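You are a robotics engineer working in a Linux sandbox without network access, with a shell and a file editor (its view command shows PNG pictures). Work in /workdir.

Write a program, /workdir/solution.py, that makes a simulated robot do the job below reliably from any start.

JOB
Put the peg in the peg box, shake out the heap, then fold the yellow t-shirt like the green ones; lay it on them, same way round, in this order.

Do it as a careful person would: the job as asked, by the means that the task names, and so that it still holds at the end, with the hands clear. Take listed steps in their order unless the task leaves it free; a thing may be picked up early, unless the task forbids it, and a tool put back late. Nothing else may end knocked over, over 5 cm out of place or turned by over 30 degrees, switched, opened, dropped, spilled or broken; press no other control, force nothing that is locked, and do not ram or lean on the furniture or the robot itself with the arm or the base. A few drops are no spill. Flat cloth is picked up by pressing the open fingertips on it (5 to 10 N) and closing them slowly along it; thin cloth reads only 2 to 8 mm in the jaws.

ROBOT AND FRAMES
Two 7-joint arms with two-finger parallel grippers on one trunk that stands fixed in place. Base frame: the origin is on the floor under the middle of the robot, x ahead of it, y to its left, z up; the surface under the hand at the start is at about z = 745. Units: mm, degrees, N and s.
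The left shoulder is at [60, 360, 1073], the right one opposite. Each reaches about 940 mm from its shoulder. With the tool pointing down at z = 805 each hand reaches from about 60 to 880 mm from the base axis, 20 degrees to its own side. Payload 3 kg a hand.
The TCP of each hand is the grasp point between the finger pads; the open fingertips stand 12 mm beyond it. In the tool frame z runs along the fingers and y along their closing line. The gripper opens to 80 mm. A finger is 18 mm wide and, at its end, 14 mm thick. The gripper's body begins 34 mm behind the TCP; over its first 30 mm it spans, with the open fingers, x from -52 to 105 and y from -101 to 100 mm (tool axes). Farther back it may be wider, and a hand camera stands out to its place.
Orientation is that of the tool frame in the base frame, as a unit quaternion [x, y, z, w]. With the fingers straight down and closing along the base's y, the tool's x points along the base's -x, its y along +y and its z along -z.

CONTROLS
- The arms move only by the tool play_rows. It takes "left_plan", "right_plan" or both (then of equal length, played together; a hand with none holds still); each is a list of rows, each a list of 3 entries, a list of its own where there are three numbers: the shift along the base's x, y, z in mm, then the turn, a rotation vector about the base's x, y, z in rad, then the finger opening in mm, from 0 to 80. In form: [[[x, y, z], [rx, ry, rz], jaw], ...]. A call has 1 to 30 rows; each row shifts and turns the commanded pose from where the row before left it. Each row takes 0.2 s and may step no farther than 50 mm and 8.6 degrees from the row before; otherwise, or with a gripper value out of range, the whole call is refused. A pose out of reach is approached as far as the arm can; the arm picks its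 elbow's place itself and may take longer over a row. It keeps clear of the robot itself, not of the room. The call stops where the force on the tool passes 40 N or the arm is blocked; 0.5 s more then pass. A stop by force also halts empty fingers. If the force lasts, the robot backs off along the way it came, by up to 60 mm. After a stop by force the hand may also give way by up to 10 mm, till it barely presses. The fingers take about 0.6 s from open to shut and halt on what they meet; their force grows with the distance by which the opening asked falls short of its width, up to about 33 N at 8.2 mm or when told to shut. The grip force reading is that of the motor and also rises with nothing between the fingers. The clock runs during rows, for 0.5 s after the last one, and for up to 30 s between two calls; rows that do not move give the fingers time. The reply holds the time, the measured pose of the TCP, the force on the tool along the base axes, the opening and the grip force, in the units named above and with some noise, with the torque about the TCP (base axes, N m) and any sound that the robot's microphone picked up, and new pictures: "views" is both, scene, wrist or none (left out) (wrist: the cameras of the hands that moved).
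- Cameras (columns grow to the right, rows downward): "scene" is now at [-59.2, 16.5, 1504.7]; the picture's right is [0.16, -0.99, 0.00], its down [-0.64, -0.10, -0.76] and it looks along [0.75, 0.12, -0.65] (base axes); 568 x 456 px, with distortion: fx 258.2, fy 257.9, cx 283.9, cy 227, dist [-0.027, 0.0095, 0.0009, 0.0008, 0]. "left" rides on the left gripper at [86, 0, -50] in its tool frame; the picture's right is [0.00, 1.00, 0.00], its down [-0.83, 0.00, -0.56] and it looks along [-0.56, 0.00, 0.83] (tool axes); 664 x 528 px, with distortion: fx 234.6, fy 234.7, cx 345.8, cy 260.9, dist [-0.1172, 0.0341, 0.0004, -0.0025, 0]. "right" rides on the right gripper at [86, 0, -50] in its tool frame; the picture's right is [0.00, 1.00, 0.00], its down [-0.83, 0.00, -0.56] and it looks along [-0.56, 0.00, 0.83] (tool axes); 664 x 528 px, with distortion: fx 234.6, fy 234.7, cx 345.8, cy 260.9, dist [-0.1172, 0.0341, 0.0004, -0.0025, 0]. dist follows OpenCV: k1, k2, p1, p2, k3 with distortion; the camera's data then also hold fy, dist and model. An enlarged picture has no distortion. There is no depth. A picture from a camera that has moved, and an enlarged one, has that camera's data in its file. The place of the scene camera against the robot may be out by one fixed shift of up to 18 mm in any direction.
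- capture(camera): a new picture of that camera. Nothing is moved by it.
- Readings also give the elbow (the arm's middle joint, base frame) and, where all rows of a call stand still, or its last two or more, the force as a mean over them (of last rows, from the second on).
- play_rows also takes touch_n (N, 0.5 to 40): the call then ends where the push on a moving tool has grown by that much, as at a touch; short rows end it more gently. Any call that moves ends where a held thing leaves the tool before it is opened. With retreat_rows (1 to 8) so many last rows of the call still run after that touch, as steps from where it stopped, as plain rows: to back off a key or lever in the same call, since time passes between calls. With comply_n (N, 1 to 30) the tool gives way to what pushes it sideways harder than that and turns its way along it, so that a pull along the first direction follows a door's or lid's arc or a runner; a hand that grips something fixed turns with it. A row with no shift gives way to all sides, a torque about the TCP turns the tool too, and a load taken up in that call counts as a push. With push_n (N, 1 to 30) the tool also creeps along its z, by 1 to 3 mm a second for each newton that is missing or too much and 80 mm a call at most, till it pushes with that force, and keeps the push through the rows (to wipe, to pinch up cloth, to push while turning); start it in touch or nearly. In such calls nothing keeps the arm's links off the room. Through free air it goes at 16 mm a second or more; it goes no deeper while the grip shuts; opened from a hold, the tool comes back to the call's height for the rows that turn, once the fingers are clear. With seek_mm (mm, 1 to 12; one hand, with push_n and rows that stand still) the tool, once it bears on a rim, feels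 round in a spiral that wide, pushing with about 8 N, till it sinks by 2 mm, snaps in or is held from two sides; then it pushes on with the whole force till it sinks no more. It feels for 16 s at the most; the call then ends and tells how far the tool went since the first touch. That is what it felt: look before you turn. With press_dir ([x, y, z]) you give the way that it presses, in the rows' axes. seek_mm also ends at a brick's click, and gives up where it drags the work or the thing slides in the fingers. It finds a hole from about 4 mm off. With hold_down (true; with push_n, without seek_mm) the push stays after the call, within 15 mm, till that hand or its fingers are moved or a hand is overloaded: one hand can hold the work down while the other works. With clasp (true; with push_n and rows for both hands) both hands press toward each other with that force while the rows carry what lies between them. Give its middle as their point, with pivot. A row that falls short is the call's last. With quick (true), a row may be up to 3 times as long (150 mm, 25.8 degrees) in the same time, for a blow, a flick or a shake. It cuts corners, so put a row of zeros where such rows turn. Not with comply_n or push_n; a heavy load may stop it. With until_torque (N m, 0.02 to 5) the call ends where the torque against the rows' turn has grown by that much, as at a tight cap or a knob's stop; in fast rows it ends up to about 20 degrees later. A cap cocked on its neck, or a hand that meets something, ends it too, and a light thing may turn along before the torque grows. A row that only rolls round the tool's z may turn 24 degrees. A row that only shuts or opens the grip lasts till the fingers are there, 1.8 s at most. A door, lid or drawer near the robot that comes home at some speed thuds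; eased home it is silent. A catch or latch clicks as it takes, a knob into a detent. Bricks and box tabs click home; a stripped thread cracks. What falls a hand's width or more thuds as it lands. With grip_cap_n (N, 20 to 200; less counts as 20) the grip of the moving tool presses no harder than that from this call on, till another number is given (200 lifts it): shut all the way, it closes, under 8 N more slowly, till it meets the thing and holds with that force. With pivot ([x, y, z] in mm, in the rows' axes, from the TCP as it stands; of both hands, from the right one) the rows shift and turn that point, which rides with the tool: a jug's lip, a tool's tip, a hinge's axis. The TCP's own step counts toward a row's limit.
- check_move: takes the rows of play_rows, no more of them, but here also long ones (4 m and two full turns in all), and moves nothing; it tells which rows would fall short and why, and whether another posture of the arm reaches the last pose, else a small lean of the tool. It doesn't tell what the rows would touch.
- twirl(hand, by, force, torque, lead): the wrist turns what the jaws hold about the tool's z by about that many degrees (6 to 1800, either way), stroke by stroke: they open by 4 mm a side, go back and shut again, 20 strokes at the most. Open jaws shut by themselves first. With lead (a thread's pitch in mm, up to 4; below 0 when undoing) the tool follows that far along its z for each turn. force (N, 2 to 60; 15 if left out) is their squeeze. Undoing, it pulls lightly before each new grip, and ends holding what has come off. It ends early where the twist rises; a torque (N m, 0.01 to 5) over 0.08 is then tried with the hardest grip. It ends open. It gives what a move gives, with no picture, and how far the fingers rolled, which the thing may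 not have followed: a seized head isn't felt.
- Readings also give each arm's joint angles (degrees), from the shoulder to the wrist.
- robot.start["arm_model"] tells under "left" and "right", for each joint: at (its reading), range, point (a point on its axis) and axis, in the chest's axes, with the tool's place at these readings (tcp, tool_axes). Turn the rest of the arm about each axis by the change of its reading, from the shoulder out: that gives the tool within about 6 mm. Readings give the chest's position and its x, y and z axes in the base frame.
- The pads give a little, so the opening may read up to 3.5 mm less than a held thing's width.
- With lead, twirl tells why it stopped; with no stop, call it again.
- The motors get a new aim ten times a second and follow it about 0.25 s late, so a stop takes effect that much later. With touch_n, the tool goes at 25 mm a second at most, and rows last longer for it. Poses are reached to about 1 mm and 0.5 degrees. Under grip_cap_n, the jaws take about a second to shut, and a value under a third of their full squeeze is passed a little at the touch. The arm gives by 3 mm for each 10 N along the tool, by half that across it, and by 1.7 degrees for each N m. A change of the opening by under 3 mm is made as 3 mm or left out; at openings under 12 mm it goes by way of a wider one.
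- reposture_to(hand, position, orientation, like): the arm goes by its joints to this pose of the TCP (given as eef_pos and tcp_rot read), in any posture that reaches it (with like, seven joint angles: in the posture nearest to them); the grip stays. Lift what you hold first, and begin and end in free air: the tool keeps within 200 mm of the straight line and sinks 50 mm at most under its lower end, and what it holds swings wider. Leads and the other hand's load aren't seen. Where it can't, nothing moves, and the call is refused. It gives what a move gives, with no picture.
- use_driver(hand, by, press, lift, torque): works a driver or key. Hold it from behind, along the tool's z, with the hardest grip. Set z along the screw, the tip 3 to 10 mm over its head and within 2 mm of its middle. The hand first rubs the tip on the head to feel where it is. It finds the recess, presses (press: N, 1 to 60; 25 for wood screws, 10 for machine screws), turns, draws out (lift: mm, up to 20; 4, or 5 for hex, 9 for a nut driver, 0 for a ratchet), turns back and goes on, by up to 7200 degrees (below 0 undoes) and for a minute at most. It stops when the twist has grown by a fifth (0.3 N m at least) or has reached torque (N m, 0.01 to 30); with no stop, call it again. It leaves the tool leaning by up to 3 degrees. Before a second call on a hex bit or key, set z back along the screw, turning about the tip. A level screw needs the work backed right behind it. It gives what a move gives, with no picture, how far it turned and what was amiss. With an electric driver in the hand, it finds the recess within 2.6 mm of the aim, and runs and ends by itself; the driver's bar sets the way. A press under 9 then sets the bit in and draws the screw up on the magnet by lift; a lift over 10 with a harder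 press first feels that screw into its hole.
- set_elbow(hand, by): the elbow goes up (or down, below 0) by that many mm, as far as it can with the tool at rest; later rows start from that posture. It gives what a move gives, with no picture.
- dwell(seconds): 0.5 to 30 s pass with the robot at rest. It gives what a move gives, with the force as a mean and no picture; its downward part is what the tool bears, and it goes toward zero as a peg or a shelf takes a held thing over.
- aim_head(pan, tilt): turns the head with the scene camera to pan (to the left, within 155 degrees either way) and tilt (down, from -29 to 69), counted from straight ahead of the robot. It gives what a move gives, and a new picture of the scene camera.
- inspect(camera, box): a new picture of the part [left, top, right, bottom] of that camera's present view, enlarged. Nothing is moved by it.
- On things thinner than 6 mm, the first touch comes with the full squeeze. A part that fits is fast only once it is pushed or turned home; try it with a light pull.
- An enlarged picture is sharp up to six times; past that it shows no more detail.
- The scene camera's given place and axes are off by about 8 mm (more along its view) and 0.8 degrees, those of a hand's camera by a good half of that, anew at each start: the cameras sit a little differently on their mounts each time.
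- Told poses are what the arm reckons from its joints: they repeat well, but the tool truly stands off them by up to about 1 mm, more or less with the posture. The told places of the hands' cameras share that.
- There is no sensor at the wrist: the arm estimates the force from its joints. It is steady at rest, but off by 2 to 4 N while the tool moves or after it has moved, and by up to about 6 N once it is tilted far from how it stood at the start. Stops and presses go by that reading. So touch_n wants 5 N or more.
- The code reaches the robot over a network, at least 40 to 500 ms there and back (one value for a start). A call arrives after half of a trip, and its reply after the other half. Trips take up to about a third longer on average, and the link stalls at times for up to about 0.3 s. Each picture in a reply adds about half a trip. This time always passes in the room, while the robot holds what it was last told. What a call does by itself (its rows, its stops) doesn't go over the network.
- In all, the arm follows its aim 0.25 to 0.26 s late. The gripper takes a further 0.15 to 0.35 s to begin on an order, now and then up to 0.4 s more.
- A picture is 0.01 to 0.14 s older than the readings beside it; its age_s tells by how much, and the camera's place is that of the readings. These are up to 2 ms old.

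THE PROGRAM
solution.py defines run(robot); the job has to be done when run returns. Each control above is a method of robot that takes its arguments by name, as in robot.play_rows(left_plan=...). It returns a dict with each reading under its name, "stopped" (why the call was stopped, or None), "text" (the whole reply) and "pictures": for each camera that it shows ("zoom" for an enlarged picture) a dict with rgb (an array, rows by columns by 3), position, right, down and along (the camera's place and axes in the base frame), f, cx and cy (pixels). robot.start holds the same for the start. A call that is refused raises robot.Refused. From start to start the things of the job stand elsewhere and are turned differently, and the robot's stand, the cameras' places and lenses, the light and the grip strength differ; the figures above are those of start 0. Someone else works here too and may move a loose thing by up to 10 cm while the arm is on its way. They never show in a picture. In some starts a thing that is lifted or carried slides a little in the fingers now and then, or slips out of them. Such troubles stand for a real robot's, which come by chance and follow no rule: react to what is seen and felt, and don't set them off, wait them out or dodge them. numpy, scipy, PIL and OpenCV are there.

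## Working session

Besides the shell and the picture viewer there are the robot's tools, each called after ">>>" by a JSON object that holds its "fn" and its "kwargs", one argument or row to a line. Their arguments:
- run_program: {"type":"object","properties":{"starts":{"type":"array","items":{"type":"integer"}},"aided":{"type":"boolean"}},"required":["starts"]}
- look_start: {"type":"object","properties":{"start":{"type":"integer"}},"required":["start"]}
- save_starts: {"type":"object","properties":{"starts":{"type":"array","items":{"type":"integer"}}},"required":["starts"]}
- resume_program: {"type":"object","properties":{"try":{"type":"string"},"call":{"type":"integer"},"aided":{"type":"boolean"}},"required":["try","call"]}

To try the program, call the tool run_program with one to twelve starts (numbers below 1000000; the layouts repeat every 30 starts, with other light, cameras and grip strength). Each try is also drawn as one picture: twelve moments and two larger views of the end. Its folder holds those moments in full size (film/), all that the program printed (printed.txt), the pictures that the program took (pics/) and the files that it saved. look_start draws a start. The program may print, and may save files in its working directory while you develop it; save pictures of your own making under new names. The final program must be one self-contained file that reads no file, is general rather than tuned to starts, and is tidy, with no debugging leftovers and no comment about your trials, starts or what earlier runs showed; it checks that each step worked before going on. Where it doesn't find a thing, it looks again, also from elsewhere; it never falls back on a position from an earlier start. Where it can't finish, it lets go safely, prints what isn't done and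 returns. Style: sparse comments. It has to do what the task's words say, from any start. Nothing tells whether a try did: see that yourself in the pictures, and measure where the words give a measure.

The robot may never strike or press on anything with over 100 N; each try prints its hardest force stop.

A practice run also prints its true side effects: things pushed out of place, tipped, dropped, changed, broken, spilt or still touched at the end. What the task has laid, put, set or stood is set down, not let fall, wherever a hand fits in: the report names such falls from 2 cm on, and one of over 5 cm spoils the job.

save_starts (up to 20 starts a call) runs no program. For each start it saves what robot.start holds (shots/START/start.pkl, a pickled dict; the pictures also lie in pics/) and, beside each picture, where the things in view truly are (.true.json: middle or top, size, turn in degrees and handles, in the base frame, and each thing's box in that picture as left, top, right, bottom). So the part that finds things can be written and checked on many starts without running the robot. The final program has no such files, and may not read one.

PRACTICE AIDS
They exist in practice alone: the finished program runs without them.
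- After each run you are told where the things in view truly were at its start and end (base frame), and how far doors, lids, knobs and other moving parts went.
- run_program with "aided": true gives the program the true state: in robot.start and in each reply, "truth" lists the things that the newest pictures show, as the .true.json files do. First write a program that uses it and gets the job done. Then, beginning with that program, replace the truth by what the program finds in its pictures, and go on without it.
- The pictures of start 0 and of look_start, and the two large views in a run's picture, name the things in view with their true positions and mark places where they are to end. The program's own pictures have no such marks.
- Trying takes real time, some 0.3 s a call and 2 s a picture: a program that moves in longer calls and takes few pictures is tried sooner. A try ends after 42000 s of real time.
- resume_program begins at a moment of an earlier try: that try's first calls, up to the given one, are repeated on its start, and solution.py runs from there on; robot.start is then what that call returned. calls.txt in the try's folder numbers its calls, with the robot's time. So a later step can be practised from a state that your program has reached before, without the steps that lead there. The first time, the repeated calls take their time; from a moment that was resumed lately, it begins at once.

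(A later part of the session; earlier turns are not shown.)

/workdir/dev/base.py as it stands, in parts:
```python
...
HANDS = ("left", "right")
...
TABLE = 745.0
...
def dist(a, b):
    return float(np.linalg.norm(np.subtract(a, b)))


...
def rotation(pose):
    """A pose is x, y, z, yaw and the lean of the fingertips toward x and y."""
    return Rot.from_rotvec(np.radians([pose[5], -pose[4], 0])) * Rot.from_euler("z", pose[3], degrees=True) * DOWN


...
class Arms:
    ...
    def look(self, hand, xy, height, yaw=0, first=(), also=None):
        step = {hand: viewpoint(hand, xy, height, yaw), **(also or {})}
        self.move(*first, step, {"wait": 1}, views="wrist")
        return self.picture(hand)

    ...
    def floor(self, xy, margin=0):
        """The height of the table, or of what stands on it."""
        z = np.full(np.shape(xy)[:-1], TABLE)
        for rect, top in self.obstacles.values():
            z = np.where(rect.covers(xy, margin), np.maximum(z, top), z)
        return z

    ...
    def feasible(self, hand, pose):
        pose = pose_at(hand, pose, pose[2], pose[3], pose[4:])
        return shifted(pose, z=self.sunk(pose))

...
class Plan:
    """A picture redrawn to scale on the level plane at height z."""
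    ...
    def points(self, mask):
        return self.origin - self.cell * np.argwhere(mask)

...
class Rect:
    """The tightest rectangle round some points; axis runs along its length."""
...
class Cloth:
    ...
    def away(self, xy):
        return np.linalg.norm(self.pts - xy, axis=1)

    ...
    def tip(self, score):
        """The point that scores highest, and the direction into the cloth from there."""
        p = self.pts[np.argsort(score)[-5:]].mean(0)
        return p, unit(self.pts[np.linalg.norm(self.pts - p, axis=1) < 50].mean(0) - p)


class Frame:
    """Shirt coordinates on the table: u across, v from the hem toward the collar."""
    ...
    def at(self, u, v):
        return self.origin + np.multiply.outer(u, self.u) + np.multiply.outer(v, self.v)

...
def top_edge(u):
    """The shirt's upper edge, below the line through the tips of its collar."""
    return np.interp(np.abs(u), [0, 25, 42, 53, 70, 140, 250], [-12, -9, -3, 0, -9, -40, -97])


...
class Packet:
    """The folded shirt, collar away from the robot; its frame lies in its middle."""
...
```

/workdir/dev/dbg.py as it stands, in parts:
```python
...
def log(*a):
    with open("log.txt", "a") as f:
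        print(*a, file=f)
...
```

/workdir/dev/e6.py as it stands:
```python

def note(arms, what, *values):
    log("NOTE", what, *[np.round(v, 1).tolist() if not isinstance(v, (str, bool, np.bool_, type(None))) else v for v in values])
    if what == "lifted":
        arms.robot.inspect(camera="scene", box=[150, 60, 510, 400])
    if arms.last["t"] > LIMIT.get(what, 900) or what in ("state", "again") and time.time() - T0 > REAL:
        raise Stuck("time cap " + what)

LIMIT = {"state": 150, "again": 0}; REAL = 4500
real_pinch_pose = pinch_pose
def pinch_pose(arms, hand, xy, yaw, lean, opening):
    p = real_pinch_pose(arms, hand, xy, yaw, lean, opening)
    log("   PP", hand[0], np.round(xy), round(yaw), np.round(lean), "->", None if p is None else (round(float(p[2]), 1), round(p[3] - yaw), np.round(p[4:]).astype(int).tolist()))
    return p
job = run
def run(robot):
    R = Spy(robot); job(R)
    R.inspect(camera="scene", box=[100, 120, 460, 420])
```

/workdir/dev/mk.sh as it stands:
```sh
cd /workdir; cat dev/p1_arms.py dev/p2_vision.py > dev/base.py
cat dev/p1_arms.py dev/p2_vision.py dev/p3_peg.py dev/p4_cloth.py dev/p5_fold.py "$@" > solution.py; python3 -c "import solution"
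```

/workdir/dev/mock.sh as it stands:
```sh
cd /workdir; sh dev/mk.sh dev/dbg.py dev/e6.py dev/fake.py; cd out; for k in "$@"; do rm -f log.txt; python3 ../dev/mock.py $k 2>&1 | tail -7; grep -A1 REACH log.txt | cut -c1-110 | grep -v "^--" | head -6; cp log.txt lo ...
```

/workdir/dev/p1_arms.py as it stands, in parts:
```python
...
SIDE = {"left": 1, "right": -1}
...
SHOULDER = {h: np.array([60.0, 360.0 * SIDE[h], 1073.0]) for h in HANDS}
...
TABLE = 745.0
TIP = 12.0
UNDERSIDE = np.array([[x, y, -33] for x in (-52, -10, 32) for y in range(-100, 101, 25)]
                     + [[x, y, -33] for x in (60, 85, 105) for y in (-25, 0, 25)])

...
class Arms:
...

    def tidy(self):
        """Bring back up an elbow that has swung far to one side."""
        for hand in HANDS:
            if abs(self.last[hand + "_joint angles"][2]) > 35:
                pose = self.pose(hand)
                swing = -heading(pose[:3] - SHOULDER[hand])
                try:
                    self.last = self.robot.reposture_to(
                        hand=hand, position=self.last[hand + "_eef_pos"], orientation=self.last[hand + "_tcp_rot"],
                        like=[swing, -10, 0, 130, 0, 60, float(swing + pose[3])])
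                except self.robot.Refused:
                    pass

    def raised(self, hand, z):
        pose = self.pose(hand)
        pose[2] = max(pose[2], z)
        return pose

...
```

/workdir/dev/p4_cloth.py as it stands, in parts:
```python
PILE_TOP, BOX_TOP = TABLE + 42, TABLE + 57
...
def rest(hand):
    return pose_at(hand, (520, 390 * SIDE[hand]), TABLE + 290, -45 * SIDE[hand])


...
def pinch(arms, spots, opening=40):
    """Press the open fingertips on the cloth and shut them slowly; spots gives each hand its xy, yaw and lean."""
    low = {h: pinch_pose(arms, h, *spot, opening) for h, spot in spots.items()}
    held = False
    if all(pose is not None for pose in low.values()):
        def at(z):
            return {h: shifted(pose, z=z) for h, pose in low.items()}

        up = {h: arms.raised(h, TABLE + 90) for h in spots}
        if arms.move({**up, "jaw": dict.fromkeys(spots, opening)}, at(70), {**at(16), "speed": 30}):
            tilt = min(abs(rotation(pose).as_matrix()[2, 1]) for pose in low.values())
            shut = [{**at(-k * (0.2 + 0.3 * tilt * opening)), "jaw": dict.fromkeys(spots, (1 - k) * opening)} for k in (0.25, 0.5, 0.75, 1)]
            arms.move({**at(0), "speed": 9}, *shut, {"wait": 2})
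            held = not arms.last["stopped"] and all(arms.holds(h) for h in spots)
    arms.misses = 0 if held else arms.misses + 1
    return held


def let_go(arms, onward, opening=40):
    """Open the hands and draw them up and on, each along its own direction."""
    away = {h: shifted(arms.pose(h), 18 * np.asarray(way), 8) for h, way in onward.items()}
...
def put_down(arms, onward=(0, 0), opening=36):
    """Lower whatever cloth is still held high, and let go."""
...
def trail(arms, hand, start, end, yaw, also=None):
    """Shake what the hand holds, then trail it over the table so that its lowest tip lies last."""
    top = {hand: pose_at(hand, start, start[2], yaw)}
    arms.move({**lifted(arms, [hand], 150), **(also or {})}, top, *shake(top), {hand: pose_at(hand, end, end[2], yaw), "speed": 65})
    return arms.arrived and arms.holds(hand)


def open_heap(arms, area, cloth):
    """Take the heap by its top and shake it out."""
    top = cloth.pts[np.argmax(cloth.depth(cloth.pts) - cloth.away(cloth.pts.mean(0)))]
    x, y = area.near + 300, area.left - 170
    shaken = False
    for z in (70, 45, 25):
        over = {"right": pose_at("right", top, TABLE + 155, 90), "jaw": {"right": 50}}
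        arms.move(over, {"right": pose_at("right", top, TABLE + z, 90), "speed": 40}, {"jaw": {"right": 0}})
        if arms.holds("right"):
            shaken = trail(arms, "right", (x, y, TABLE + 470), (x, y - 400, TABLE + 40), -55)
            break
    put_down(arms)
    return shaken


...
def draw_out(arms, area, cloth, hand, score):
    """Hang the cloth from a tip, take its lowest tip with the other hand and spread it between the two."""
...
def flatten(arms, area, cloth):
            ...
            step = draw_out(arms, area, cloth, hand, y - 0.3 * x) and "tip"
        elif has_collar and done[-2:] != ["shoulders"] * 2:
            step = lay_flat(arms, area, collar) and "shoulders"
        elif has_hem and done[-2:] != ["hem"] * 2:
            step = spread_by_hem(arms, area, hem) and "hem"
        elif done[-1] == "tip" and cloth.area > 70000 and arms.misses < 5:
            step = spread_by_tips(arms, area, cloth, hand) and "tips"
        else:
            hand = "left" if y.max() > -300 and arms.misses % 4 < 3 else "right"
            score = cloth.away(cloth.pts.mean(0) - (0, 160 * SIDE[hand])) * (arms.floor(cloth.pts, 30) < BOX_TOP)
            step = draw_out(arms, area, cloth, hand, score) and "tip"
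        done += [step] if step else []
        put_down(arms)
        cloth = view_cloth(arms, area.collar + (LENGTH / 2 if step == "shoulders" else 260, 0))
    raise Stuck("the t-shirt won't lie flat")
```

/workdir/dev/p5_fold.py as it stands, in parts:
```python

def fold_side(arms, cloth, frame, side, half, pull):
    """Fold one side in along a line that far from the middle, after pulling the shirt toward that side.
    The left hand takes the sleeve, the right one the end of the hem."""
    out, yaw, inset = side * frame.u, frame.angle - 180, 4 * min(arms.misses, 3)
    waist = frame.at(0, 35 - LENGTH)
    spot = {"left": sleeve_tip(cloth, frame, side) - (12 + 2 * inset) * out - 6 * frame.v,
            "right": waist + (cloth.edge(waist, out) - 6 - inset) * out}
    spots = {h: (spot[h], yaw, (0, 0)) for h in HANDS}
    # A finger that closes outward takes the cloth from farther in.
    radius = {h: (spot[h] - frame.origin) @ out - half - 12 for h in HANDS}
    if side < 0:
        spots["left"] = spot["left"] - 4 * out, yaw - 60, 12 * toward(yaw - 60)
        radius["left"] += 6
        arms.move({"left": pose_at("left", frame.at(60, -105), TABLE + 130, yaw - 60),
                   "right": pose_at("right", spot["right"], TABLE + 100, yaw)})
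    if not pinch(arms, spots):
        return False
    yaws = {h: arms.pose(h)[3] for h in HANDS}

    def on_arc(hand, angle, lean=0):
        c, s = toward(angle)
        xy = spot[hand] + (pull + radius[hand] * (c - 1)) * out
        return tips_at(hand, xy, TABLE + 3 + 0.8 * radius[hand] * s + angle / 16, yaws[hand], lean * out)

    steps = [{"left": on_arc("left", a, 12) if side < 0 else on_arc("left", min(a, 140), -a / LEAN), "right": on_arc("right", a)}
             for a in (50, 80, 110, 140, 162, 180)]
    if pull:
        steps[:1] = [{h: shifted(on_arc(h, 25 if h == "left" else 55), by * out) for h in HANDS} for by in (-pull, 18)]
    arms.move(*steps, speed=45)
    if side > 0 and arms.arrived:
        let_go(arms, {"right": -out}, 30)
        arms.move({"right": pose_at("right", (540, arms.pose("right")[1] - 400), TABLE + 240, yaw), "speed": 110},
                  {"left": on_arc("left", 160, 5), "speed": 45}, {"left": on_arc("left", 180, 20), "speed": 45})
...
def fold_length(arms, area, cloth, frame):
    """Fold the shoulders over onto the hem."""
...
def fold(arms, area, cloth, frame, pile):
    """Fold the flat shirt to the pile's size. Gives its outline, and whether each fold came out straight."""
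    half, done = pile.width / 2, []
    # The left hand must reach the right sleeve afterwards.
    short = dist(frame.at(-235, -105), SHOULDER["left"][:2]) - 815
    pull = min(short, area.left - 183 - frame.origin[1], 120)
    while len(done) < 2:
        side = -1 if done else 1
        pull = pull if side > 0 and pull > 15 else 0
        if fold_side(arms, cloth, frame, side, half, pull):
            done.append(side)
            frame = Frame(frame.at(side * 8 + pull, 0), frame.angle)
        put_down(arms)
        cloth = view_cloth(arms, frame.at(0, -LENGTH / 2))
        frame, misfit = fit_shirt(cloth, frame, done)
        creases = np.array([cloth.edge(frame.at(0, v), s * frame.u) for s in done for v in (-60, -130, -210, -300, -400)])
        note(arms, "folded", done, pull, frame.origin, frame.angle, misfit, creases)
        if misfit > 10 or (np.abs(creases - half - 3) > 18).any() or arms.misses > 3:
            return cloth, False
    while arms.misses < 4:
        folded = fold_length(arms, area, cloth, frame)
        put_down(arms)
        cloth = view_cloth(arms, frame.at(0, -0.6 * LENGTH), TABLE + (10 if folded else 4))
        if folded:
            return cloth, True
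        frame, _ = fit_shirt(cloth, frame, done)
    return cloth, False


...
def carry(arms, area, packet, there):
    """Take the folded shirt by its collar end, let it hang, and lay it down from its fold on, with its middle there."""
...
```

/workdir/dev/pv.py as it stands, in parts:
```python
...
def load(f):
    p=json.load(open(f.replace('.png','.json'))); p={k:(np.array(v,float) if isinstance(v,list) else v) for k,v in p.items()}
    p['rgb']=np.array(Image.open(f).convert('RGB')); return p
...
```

View /workdir/out/a.png

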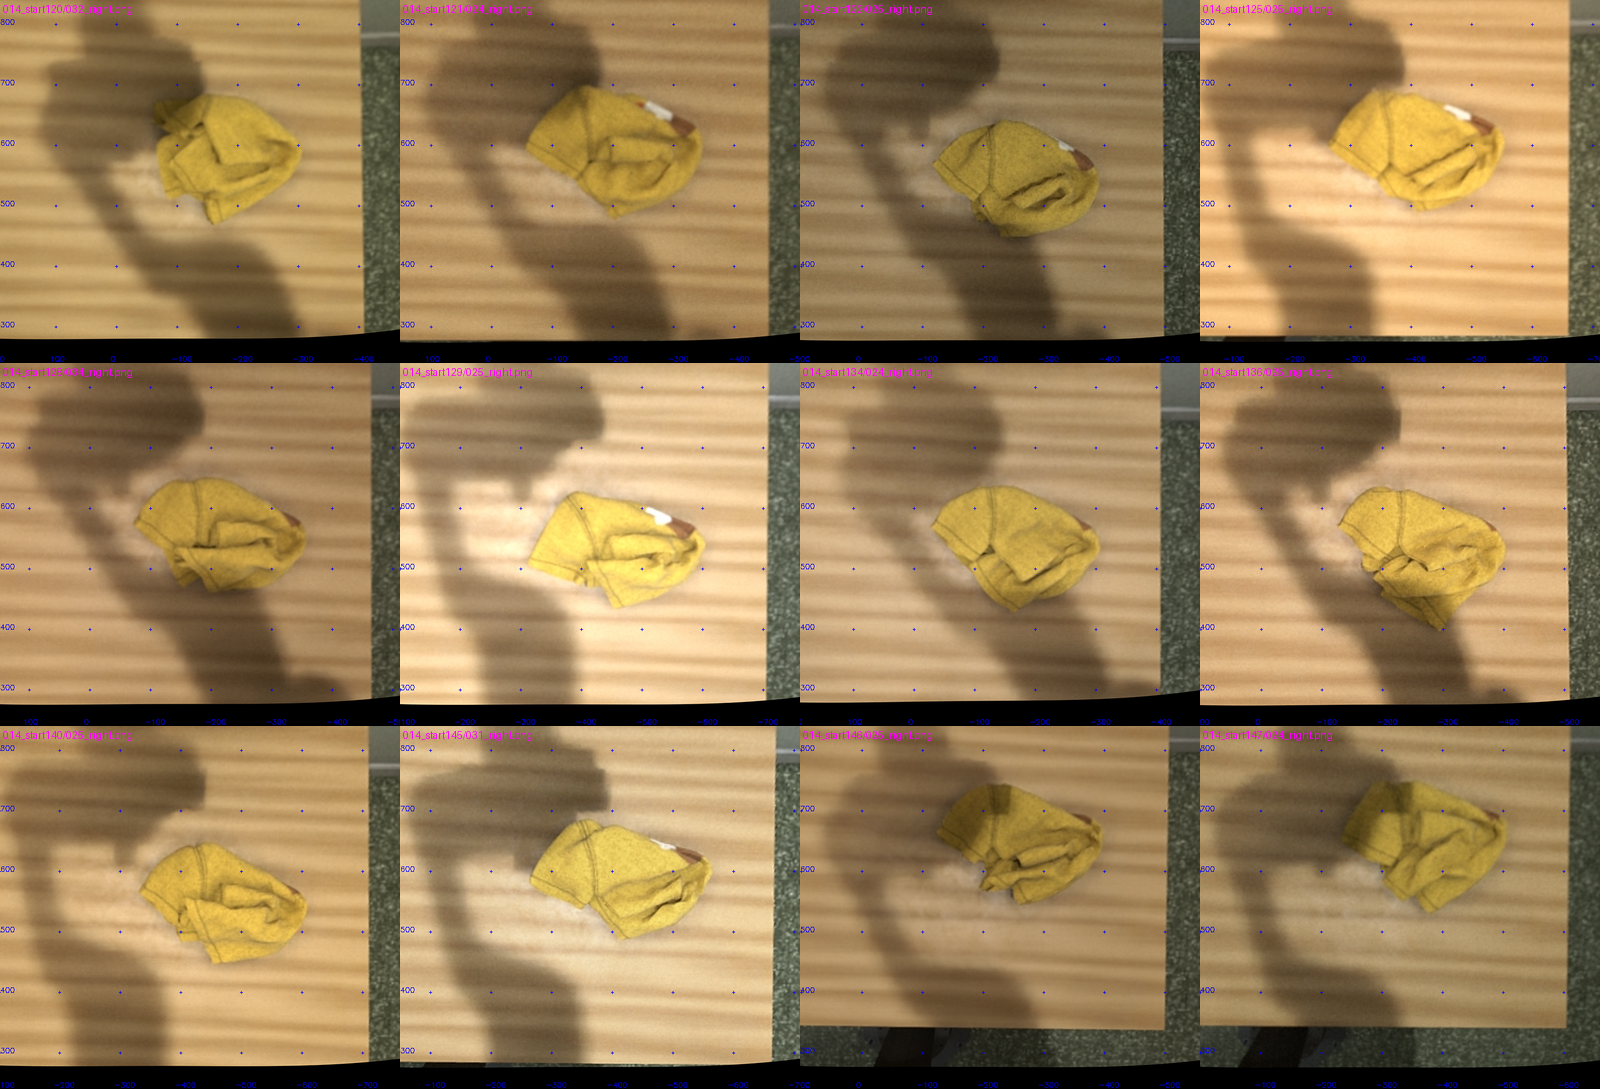

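```bash
cd /workdir && cat > dev/k2.py <<'E'

def note(*a): pass
class Paper(Cloth):
    def __init__(s, P):
        s.plan = Plan.__new__(Plan); s.plan.cell = 2.0; s.plan.origin = np.array([1000., 800])
        m = np.zeros((500, 800), bool); ij = ((s.plan.origin - P) / 2).round().astype(int); m[ij[:, 0], ij[:, 1]] = 1
        s.mask = ndi.binary_closing(m, np.ones((3, 3))); s.pts = s.plan.points(s.mask); s.area = len(s.pts) * 4; s.printed = True
        s.field = np.where(s.mask, ndi.distance_transform_edt(s.mask) - .5, .5 - ndi.distance_transform_edt(~s.mask)) * 2
G = np.mgrid[-260:260:2., -430:4:2.].reshape(2, -1).T; _a = np.abs(G[:, 0])
FLAT = G[(G[:, 1] < top_edge(_a)) & (G[:, 1] > -423) & ((_a < 158) | (G[:, 1] > -170) & (G[:, 1] + 97 > (_a - 246) * 1.6))]
class Dry(Arms):
    def __init__(s, A):
        s.__dict__.update(A.__dict__); s.jaw = dict(A.jaw); s.virt = {h: A.pose(h) for h in HANDS}; s.rows = {h: [] for h in HANDS}; s.tags = []
        s.last = dict(A.last, stopped=None); s.obstacles = {}
    def pose(s, h): return s.virt[h].copy()
    def holds(s, h): return s.jaw[h] == 0
    def passes(s, *a, **k): return True
    def picture(s, h): return s.robot.start["pictures"][h]
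    def move(s, *steps, **kw):
        for step in steps:
            s.jaw.update(step.get("jaw", {}))
            goal = {h: s.feasible(h, step[h]) if h in step else s.virt[h] for h in HANDS}
            if max(dist(goal[h], s.virt[h]) for h in HANDS) > 17:
                for h in HANDS:
                    a, b = s.virt[h], goal[h]
                    s.rows[h].append([(b - a)[:3].tolist(), (rotation(b) * rotation(a).inv()).as_rotvec().tolist(), float(s.jaw[h])])
                s.virt = goal; s.tags.append([np.round(goal[h]).astype(int).tolist() for h in HANDS])
        s.arrived = True
        return True
    def end(s, *tag):
        import re
        try:
            rep = s.robot.check_move(**{h + "_plan": s.rows[h][:30] for h in HANDS})
        except s.robot.Refused as e:
            log(*tag, "REFUSED", e); return
        if SHOW: log("RAW", {k: v for k, v in rep.items() if k not in ("pictures", "truth") and not k.startswith(("left_", "right_", "chest", "head"))}); SHOW.pop()
        rows = [int(k) for k in re.findall(r"rows? (\d+)", rep["text"])]
        bad = "short" in rep["text"] and rows
        log(*tag, "n", len(s.tags), ("FAIL %s %s %s" % (min(rows), s.tags[min(rows) - 1], re.findall(r"(?:would|joint|reach)[^;\n]*", rep["text"])[:2])) if bad else "ok")
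SHOW = [1, 1]
def run(robot):
    global LEAN
    A = Arms(robot)
    for want in (-18, 0, 15, 30):
        A.look("right", (530, -90), 470, also={"left": rest("left")})
        q = list(A.last["right_joint angles"]); q[0] += 0.8 * (q[2] - want); q[4] -= 0.3 * (want - q[2]); q[2] = want
        t = A.last["t"]
        A.last = robot.reposture_to(hand="right", position=A.last["right_eef_pos"], orientation=A.last["right_tcp_rot"], like=q)
        log("POSTURE", want, A.last["right_joint angles"], A.last["left_joint angles"], A.last["t"] - t)
        for x0, c, pull in ((315, -55, 0), (355, -55, 0), (357, -169, 48), (315, -272, 95)):
            f = Frame((x0, c), 180); cloth = Paper(f.at(*FLAT.T))
            for LEAN in (12, 6):
                D = Dry(A); fold_side(D, cloth, f, 1, 91, pull); D.end("left", want, x0, c, LEAN)
            f = Frame((x0, c + pull + 8), 181.5); cloth = Paper(f.at(*FLAT.T))
            D = Dry(A); fold_side(D, cloth, f, -1, 91, 0); D.end("right", want, x0, c)
            D = Dry(A); fold_length(D, None, cloth, f); D.end("length", want, x0, c)
E
sed -i 's|on_arc("left", min(a, 140), -a / 12)|on_arc("left", min(a, 140), -a / LEAN)|' dev/p5_fold.py && sh dev/mk.sh dev/k2.py
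```

```text
(no output)
```

>>> {"fn": "run_program", "kwargs": {
  "starts": [9],
  "aided": true
}}

```text
start 9: the program crashed; ended at 5 s after 2 calls; force stops 0; side effects: none; picture: runs/015_start9/film.png
truly, at the start (base frame, mm): peg middle [650.0, 216.0, 763.0], turned 91.0 degrees; peg pot top [635.0, 67.0, 759.0], turned -90.0 degrees; yellow t-shirt middle [673.0, -548.0, 777.0], its own corners (two of the hem, then the upper outer ends) [[595.0, -563.0, 746.0], [666.0, -546.0, 746.0], [735.0, -640.0, 746.0], [608.0, -479.0, 746.0]], the middle of its top edge [759.0, -560.0, 750.0], 21% lying open; folded green t-shirt middle [407.0, 143.0, 776.0], turned -92.0 degrees; folded green t-shirt middle [417.0, 144.0, 755.0], turned -95.0 degrees; peg box middle [635.0, 67.0, 777.0], turned -90.0 degrees; small board middle [635.0, 115.0, 750.0], turned -90.0 degrees
truly, at the end (base frame, mm): peg middle [650.0, 216.0, 763.0], turned 91.0 degrees; peg pot top [635.0, 67.0, 759.0], turned -90.0 degrees; yellow t-shirt middle [673.0, -548.0, 777.0], its own corners (two of the hem, then the upper outer ends) [[595.0, -563.0, 746.0], [666.0, -546.0, 746.0], [735.0, -640.0, 746.0], [608.0, -479.0, 746.0]], the middle of its top edge [759.0, -560.0, 750.0], 21% lying open; red-checked towel middle [770.0, 336.0, 771.0], its own corners [[755.0, 316.0, 746.0], [873.0, 299.0, 752.0], [746.0, 293.0, 794.0], [638.0, 304.0, 754.0]], 16% lying open; folded green t-shirt middle [407.0, 143.0, 776.0], turned -92.0 degrees; folded green t-shirt middle [417.0, 144.0, 755.0], turned -95.0 degrees; peg box middle [635.0, 67.0, 777.0], turned -90.0 degrees; small board middle [635.0, 115.0, 750.0], turned -90.0 degrees
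Traceback (most recent call last):
  File "solution.py", line 1072, in run
    log("POSTURE", want, A.last["right_joint angles"], A.last["left_joint angles"], A.last["t"] - t)
    ^^^
NameError: name 'log' is not defined
```

```bash
cd /workdir && cut -c1-900 runs/015_start9/log.txt | head -8; tail -n +9 runs/015_start9/log.txt | cut -c1-200
```

```text
cut: runs/015_start9/log.txt: No such file or directory
tail: cannot open 'runs/015_start9/log.txt' for reading: No such file or directory
```

```bash
cd /workdir && sh dev/mk.sh dev/dbg.py dev/k2.py
```

```text
(no output)
```

>>> {"fn": "run_program", "kwargs": {
  "starts": [9],
  "aided": true
}}

```text
start 9: the program ran to its end; ended at 50 s after 72 calls; force stops 0; side effects: none; picture: runs/016_start9/film.png
truly, at the start (base frame, mm): peg middle [650.0, 216.0, 763.0], turned 91.0 degrees; peg pot top [635.0, 67.0, 759.0], turned -90.0 degrees; yellow t-shirt middle [673.0, -548.0, 777.0], its own corners (two of the hem, then the upper outer ends) [[595.0, -563.0, 746.0], [666.0, -546.0, 746.0], [735.0, -640.0, 746.0], [608.0, -479.0, 746.0]], the middle of its top edge [759.0, -560.0, 750.0], 21% lying open; folded green t-shirt middle [407.0, 143.0, 776.0], turned -92.0 degrees; folded green t-shirt middle [417.0, 144.0, 755.0], turned -95.0 degrees; peg box middle [635.0, 67.0, 777.0], turned -90.0 degrees; small board middle [635.0, 115.0, 750.0], turned -90.0 degrees
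truly, at the end (base frame, mm): peg middle [650.0, 216.0, 763.0], turned 91.0 degrees; peg pot top [635.0, 67.0, 759.0], turned -90.0 degrees; yellow t-shirt middle [673.0, -548.0, 777.0], its own corners (two of the hem, then the upper outer ends) [[595.0, -563.0, 746.0], [666.0, -546.0, 746.0], [735.0, -640.0, 746.0], [608.0, -479.0, 746.0]], the middle of its top edge [759.0, -560.0, 750.0], 21% lying open; red-checked towel middle [770.0, 336.0, 771.0], its own corners [[755.0, 316.0, 746.0], [873.0, 299.0, 752.0], [746.0, 293.0, 794.0], [638.0, 304.0, 754.0]], 16% lying open; folded green t-shirt middle [407.0, 143.0, 776.0], turned -92.0 degrees; folded green t-shirt middle [417.0, 144.0, 755.0], turned -95.0 degrees; peg box middle [635.0, 67.0, 777.0], turned -90.0 degrees; small board middle [635.0, 115.0, 750.0], turned -90.0 degrees
```

```bash
cd /workdir && cut -c1-900 runs/016_start9/log.txt | head -6; tail -n +7 runs/016_start9/log.txt | cut -c1-190
```

```text
POSTURE -18 [36.5, 19.2, -15.2, 80.7, 11.0, 96.8, 21.3] [21.0, -13.7, -24.1, 138.2, -6.8, 54.4, -43.6] 2.6999999999999997
RAW {'stopped': None, 'text': 'left hand would fall short: row 5, 6, 7 (row 5: the arm would meet the other arm; short by 6.0 mm and 0.0 degrees; another posture of the arm reaches the last pose)', 'left hand would fall short': 'row 5, 6, 7 (row 5: the arm would meet the other arm; short by 6.0 mm and 0.0 degrees; another posture of the arm reaches the last pose)'}
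left -18 315 -55 12 n 14 FAIL 5 [[417, 6, 866, 0, 0, -9], [703, 32, 801, 0, 0, 0]] ['would fall short: row 5, 6, 7 (row 5: the arm would meet the other arm', 'reaches the last pose)']
RAW {'stopped': None, 'text': 'every row is in reach', 'every row is in reach': ''}
left -18 315 -55 6 n 14 ok
right -18 315 -55 n 11 FAIL 4 [[423, -226, 849, -58, 0, -12], [706, -170, 792, 2, 0, 0]] ['would fall short: row 4, 5, 6 (row 4: the arm would meet the other arm', 'reaches the last pose)']
length -18 315 -55 n 13 ok
left -18 355 -55 12 n 14 FAIL 5 [[457, 6, 866, 0, 0, -9], [743, 32, 801, 0, 0, 0]] ['would fall short: row 5, 6, 7, 8 (row 5: the arm would meet the other arm', 'reaches the last pose)']
left -18 355 -55 6 n 14 ok
right -18 355 -55 n 11 FAIL 4 [[463, -226, 849, -58, 0, -12], [746, -170, 792, 2, 0, 0]] ['would fall short: row 4, 5, 6 (row 4: the arm would meet the other arm', 'reaches the last pose)']
length -18 355 -55 n 13 ok
left -18 357 -169 12 n 15 FAIL 6 [[460, -60, 866, 0, 0, -9], [745, -34, 803, 0, 0, 0]] ['would fall short: row 6, 7, 8, 9, 10 (row 6: the arm would meet the other arm', 'reaches the last pos
left -18 357 -169 6 n 15 FAIL 7 [[460, -112, 840, 0, 0, -23], [745, -55, 793, 0, 0, 0]] ['would fall short: row 7 (row 7: the arm would meet the other arm', 'reaches the last pose)']
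right -18 357 -169 n 11 FAIL 4 [[465, -292, 849, -58, 0, -12], [748, -236, 792, 2, 0, 0]] ['would fall short: row 4, 5, 6 (row 4: the arm would meet the other arm', 'reaches the last pose)']
length -18 357 -169 n 13 ok
left -18 315 -272 12 n 15 FAIL 6 [[417, -116, 866, 0, 0, -9], [703, -90, 802, 0, 0, 0]] ['would fall short: row 6, 7, 8, 9 (row 6: the arm would meet the other arm', 'reaches the last pose)'
left -18 315 -272 6 n 15 ok
right -18 315 -272 n 11 FAIL 5 [[421, -284, 874, -58, 0, -12], [706, -270, 802, 2, 0, 0]] ['would fall short: row 5, 6 (row 5: the arm would meet the other arm', 'reaches the last pose)']
length -18 315 -272 n 11 ok
POSTURE 0 [24.9, 18.2, -0.7, 81.6, 7.2, 95.4, 24.0] [21.1, -13.3, -24.1, 137.6, -6.6, 55.0, -43.7] 2.0999999999999996
left 0 315 -55 12 n 14 ok
left 0 315 -55 6 n 14 ok
right 0 315 -55 n 11 ok
length 0 315 -55 n 13 ok
left 0 355 -55 12 n 14 FAIL 6 [[457, -49, 838, 0, 0, -12], [743, 13, 792, 0, 0, 0]] ['would fall short: row 6 (row 6: the arm would meet the other arm', 'reaches the last pose)']
left 0 355 -55 6 n 14 ok
right 0 355 -55 n 11 FAIL 4 [[463, -226, 849, -58, 0, -12], [746, -170, 792, 2, 0, 0]] ['would fall short: row 4, 5, 6 (row 4: the arm would meet the other arm', 'reaches the last pose)']
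length 0 355 -55 n 13 ok
left 0 357 -169 12 n 15 FAIL 6 [[460, -60, 866, 0, 0, -9], [745, -34, 803, 0, 0, 0]] ['would fall short: row 6, 7, 8 (row 6: the arm would meet the other arm', 'reaches the last pose)']
left 0 357 -169 6 n 15 ok
right 0 357 -169 n 11 FAIL 4 [[465, -292, 849, -58, 0, -12], [748, -236, 792, 2, 0, 0]] ['would fall short: row 4, 5, 6 (row 4: the arm would meet the other arm', 'reaches the last pose)']
length 0 357 -169 n 13 ok
left 0 315 -272 12 n 15 FAIL 6 [[417, -116, 866, 0, 0, -9], [703, -90, 802, 0, 0, 0]] ['would fall short: row 6, 7 (row 6: the arm would meet the other arm', 'reaches the last pose)']
left 0 315 -272 6 n 15 ok
right 0 315 -272 n 11 ok
length 0 315 -272 n 11 ok
POSTURE 15 [12.6, 19.1, 14.1, 81.2, 3.2, 95.6, 26.5] [21.0, -13.6, -24.0, 138.1, -6.7, 54.4, -43.5] 2.1000000000000014
left 15 315 -55 12 n 14 ok
left 15 315 -55 6 n 14 ok
right 15 315 -55 n 11 ok
length 15 315 -55 n 13 ok
left 15 355 -55 12 n 14 ok
left 15 355 -55 6 n 14 ok
right 15 355 -55 n 11 FAIL 4 [[463, -226, 849, -58, 0, -12], [746, -170, 792, 2, 0, 0]] ['would fall short: row 4, 5 (row 4: the arm would meet the other arm', 'reaches the last pose)']
length 15 355 -55 n 13 ok
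left 15 357 -169 12 n 15 FAIL 7 [[460, -115, 838, 0, 0, -12], [745, -55, 793, 0, 0, 0]] ['would fall short: row 7 (row 7: the arm would meet the other arm', 'reaches the last pose)']
left 15 357 -169 6 n 15 ok
right 15 357 -169 n 11 FAIL 4 [[465, -292, 849, -58, 0, -12], [748, -236, 792, 2, 0, 0]] ['would fall short: row 4, 5, 6 (row 4: the arm would meet the other arm', 'reaches the last pose)']
length 15 357 -169 n 13 ok
left 15 315 -272 12 n 15 ok
left 15 315 -272 6 n 15 ok
right 15 315 -272 n 11 ok
length 15 315 -272 n 11 ok
POSTURE 30 [1.2, 20.6, 28.5, 81.1, -1.1, 95.6, 29.5] [21.0, -13.7, -24.1, 138.2, -6.8, 54.4, -43.6] 2.0
left 30 315 -55 12 n 14 ok
left 30 315 -55 6 n 14 ok
right 30 315 -55 n 11 ok
length 30 315 -55 n 13 ok
left 30 355 -55 12 n 14 ok
left 30 355 -55 6 n 14 ok
right 30 355 -55 n 11 FAIL 4 [[463, -226, 849, -58, 0, -12], [746, -170, 792, 2, 0, 0]] ['would fall short: row 4 (row 4: the arm would meet the other arm', 'reaches the last pose)']
length 30 355 -55 n 13 ok
left 30 357 -169 12 n 15 ok
left 30 357 -169 6 n 15 ok
right 30 357 -169 n 11 FAIL 4 [[465, -292, 849, -58, 0, -12], [748, -236, 792, 2, 0, 0]] ['would fall short: row 4, 5 (row 4: the arm would meet the other arm', 'reaches the last pose)']
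length 30 357 -169 n 13 ok
left 30 315 -272 12 n 15 ok
left 30 315 -272 6 n 15 ok
right 30 315 -272 n 11 ok
length 30 315 -272 n 11 ok
```

```bash
cd /workdir && python3 - <<'E'
import re
p='dev/p1_arms.py'; s=open(p).read()
a=s.index("    def tidy(self):"); b=s.index("    def raised(")
s=s[:a]+'''    def tidy(self):
        """Keep the elbows up and a little outward, where the arms pass each other best."""
        for hand, swivel in SWIVEL.items():
            joints = np.array(self.last[hand + "_joint angles"])
            if abs(swivel - joints[2]) > 12:
                like = joints + (swivel - joints[2]) * np.array([-0.85, 0, 1, 0, 0, 0, 0])
                like[4] = 0
                try:
                    self.last = self.robot.reposture_to(hand=hand, position=self.last[hand + "_eef_pos"],
                                                        orientation=self.last[hand + "_tcp_rot"], like=like.tolist())
                except self.robot.Refused:
                    pass

'''+s[b:]
s=s.replace('TIP = 12.0\n','TIP = 12.0\nSWIVEL = {"left": 0, "right": 22}\n')
open(p,'w').write(s)
p='dev/p5_fold.py'; s=open(p).read()
s=s.replace('on_arc("left", a, 12) if side < 0 else on_arc("left", min(a, 140), -a / LEAN)','on_arc("left", a, RL - a / 12) if side < 0 else on_arc("left", min(a, 140), -min(a / 6, 24))')
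open(p,'w').write(s)
p='dev/k2.py'; s=open(p).read()
import json,glob
L=[]
for k in range(30):
    T=[t for t in json.load(open(f'shots/{k}/pics/000_scene.true.json'))['things'] if t['name']=='folded green t-shirt']
    B=[t for t in json.load(open(f'shots/{k}/pics/000_scene.true.json'))['things'] if t['name']=='peg box']
    if T: 
        t=max(T,key=lambda t:t['centre'][2]); L.append((k,int(t['centre'][0]),int(t['centre'][1]),int(t['yaw']+90)))
print(L)
s=s[:s.index("SHOW = [1, 1]")]+'''SHOW = []
PILES = %s
def run(robot):
    global RL
    A = Arms(robot)
    for wl, wr in ((-12, 10), (12, 10), (-12, 34), (12, 34)):
        A.look("right", (530, -90), 470, also={"left": rest("left")})
        SWIVEL.update(left=wl, right=wr); A.tidy()
        log("POSTURE", A.last["left_joint angles"], A.last["right_joint angles"])
        for x0, c, pull in ((315, -55, 0), (367, -55, 0), (367, -169, 48), (315, -272, 95)):
            f = Frame((x0, c), 180); cloth = Paper(f.at(*FLAT.T))
            D = Dry(A); fold_side(D, cloth, f, 1, 91, pull); D.end("left", x0, c)
            f = Frame((x0, c + pull + 8), 181.5); cloth = Paper(f.at(*FLAT.T))
            for RL in (26, 34):
                D = Dry(A); fold_side(D, cloth, f, -1, 91, 0); D.end("right", x0, c, RL)
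            D = Dry(A); fold_length(D, None, cloth, f); D.end("length", x0, c)
        for k, x, y, a in PILES[::2] if wl < 0 else PILES[1::2]:
            if wr > 20: continue
            A.look("left", (x, y), 400, also={"right": rest("right")})
            c = min(-55, max(y - 150 - 278, y - 150 - 183 if y < 170 else -140))
            g = np.mgrid[-108:108:2., -92:92:2.].reshape(2, -1).T
            area = type("A", (), dict(roll=lambda s, xy: 0))()
            D = Dry(A); D.obstacles = {"pile": (Rect(Frame((x, y), a).at(g[:, 1], g[:, 0]), 2), PILE_TOP)}
            far = min(SHOULDER[h][0] + math.sqrt(728 ** 2 - (c + SIDE[h] * 72 - SHOULDER[h][1]) ** 2) for h in HANDS)
            carry(D, area, Packet(Paper(g + (far - 108, c))), Frame((x, y), a)); D.end("carry", k, x, y, a, c)
''' % L
open(p,'w').write(s)
E
sh dev/mk.sh dev/dbg.py dev/k2.py
```

```text
[(0, 444, 469, 10), (1, 448, 397, -7), (3, 436, 304, -7), (4, 389, 461, 2), (5, 442, 209, 4), (6, 447, 336, 6), (7, 370, 338, 0), (8, 394, 381, 8), (9, 407, 143, -2), (10, 412, 355, 8), (11, 389, 362, 4), (12, 407, 408, -3), (13, 391, 348, -4), (14, 393, 455, 2), (15, 444, 441, -3), (16, 407, 366, -4), (17, 396, 361, 1), (18, 401, 395, 6), (19, 398, 384, -3), (20, 405, 186, 5), (21, 397, 348, 4), (22, 397, 352, 8), (23, 443, 293, 5), (24, 377, 277, 1), (25, 455, 183, -2), (26, 497, 334, -4), (27, 509, 277, 4), (28, 398, 294, -13), (29, 401, 297, 13)]
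```

>>> {"fn": "run_program", "kwargs": {
  "starts": [9],
  "aided": true
}}

```text
start 9: the program ran to its end; ended at 135 s after 132 calls; force stops 0; side effects: none; picture: runs/017_start9/film.png
truly, at the start (base frame, mm): peg middle [650.0, 216.0, 763.0], turned 91.0 degrees; peg pot top [635.0, 67.0, 759.0], turned -90.0 degrees; yellow t-shirt middle [673.0, -548.0, 777.0], its own corners (two of the hem, then the upper outer ends) [[595.0, -563.0, 746.0], [666.0, -546.0, 746.0], [735.0, -640.0, 746.0], [608.0, -479.0, 746.0]], the middle of its top edge [759.0, -560.0, 750.0], 21% lying open; folded green t-shirt middle [407.0, 143.0, 776.0], turned -92.0 degrees; folded green t-shirt middle [417.0, 144.0, 755.0], turned -95.0 degrees; peg box middle [635.0, 67.0, 777.0], turned -90.0 degrees; small board middle [635.0, 115.0, 750.0], turned -90.0 degrees
truly, at the end (base frame, mm): peg middle [650.0, 216.0, 763.0], turned 91.0 degrees; peg pot top [635.0, 67.0, 759.0], turned -90.0 degrees; yellow t-shirt middle [673.0, -548.0, 777.0], its own corners (two of the hem, then the upper outer ends) [[595.0, -563.0, 746.0], [666.0, -546.0, 746.0], [735.0, -640.0, 746.0], [608.0, -479.0, 746.0]], the middle of its top edge [759.0, -560.0, 750.0], 21% lying open; red-checked towel middle [770.0, 336.0, 771.0], its own corners [[755.0, 316.0, 746.0], [873.0, 299.0, 752.0], [746.0, 293.0, 794.0], [638.0, 304.0, 754.0]], 16% lying open; folded green t-shirt middle [407.0, 143.0, 776.0], turned -92.0 degrees; folded green t-shirt middle [417.0, 144.0, 755.0], turned -95.0 degrees; peg box middle [635.0, 67.0, 777.0], turned -90.0 degrees; small board middle [635.0, 115.0, 750.0], turned -90.0 degrees
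```

```bash
cd /workdir && grep -c " ok" runs/017_start9/log.txt; grep -v " ok" runs/017_start9/log.txt | cut -c1-230
```

```text
93
POSTURE [9.5, -12.6, -13.0, 137.9, -3.4, 54.6, -46.2] [15.3, 18.7, 11.0, 81.3, 3.8, 95.4, 25.9]
POSTURE [-12.4, -12.3, 8.5, 137.8, 2.0, 54.5, -50.3] [14.3, 19.0, 12.3, 81.0, 3.4, 95.8, 26.3]
POSTURE [5.5, -12.3, -9.0, 137.8, -2.4, 54.5, -46.6] [-1.5, 20.9, 32.1, 81.4, -2.6, 95.2, 30.1]
POSTURE [-12.3, -12.4, 8.4, 137.9, 2.1, 54.4, -50.6] [-1.5, 20.8, 32.0, 81.4, -2.5, 95.4, 30.0]
```

```bash
cd /workdir && python3 - <<'E'
def sub(p, *pairs):
    s=open(p).read()
    for a,b in pairs:
        assert s.count(a)==1,(p,a,s.count(a))
        s=s.replace(a,b)
    open(p,'w').write(s)
sub('dev/p5_fold.py',
 ('RL - a / 12','30 - a / 12'),
 ('@ out - half - 12 for h in HANDS}','@ out - half - (20 if side > 0 else 25) for h in HANDS}'),
 ('        radius["left"] += 6\n',''),
 ('''    half, done = pile.width / 2, []
''','''    half, excess, done = pile.width / 2, 0, []
'''),
 ('fold_side(arms, cloth, frame, side, half, pull):\n            done','fold_side(arms, cloth, frame, side, half - excess / 2, pull):\n            done'),
 ('''        if misfit > 10 or (np.abs(creases - half - 3) > 18).any() or arms.misses > 3:
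            return cloth, False
''','''        if misfit > 10 or (np.abs(creases - half - 4) > 19).any() or arms.misses > 3:
            return cloth, False
        excess = creases.mean() - half - 4 if done else 0
'''))
sub('dev/p4_cloth.py',
 ('''            shut = [{**at(-k * (0.2 + 0.3 * tilt * opening)), "jaw"''','''            shut = [{**at(-k * round(0.3 * tilt * opening)), "jaw"'''),
 ('''    x, y = area.near + 300, area.left - 170
    shaken = False
''','''    x, y = area.near + 300, max(area.left - 170, -90)
'''),
 ('''            shaken = trail(arms, "right", (x, y, TABLE + 470), (x, y - 400, TABLE + 40), -55)
            break
    put_down(arms)
''','''            arms.misses = 0
            break
    held = arms.holds("right") or pinch(arms, {"right": (top, 90, (0, 0))})
    shaken = held and trail(arms, "right", (x, y, TABLE + 470), (x, y - 400, TABLE + 40), -55)
    put_down(arms)
'''),
 ('''            hand = "left" if y.max() > -300 and arms.misses % 4 < 3 else "right"
            score = cloth.away(cloth.pts.mean(0) - (0, 160 * SIDE[hand])) * (arms.floor(cloth.pts, 30) < BOX_TOP)
            step = draw_out(arms, area, cloth, hand, score) and "tip"
''','''            hand = "left"
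            score = cloth.away(cloth.pts.mean(0) - (0, 160)) * (arms.floor(cloth.pts, 30) < BOX_TOP)
            if dist(cloth.tip(score)[0], SHOULDER[hand][:2]) < 860 and arms.misses < 3:
                step = draw_out(arms, area, cloth, hand, score) and "tip"
            else:
                step = open_heap(arms, area, cloth) and "heap"
'''))
E
cat > dev/ed.py <<'E'
def sub(p, *pairs):
    s=open(p).read()
    for a,b in pairs:
        assert s.count(a)==1,(p,a,s.count(a))
        s=s.replace(a,b)
    open(p,'w').write(s)
E
sed -i 's/"state": 150/"state": 190/' dev/e6.py; sh dev/mock.sh 0 9 27 25; grep NOTE out/log9.txt | cut -c1-200
```

```text
END 0 130.2
   REACH right [543. 405. 826.] 713
#56 +6 t=126.8 [stack/carry/put_down/let_go]   rows=4 | l [532. 558.] 889.2 o=50.0 F=[0. 0. 0.] q=[4, 0, 0, 11
END 9 130.0
END 27 128.6
END 25 129.0
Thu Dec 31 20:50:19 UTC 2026
NOTE area 232.0 4.0 [590.0, -352.0] [315.0, -274.0] [406.9, 142.8] 183.2 219.4
NOTE state None 27904.0 False 6.4 21.3 0
NOTE state tip 105556.0 False 0.5 12.8 0
NOTE state shoulders 142548.0 False 0.7 0.6 0
NOTE flat [314.0, -274.5] -179.8 0.7 [247.8, 247.4]
NOTE folded [1] 95.5 [313.6, -159.6] 180.0 0.7 [98.0, 100.0, 100.0, 98.0, 98.0]
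NOTE folded [1, -1] 0 [314.2, -161.6] 180.0 0.9 [101.0, 100.0, 100.0, 100.0, 100.0, 102.0, 101.0, 101.0, 102.0, 101.0]
NOTE hem 104.5 318.5 325.5
NOTE packet [532.6, -162.0] 0.1 201.0 211.2 0.9 True
NOTE grip
NOTE lifted
NOTE stacked [-0.2, 0.3] 0.0 203.7 215.4 0.8 [10.4, 10.4, -1.5, -1.3]
```

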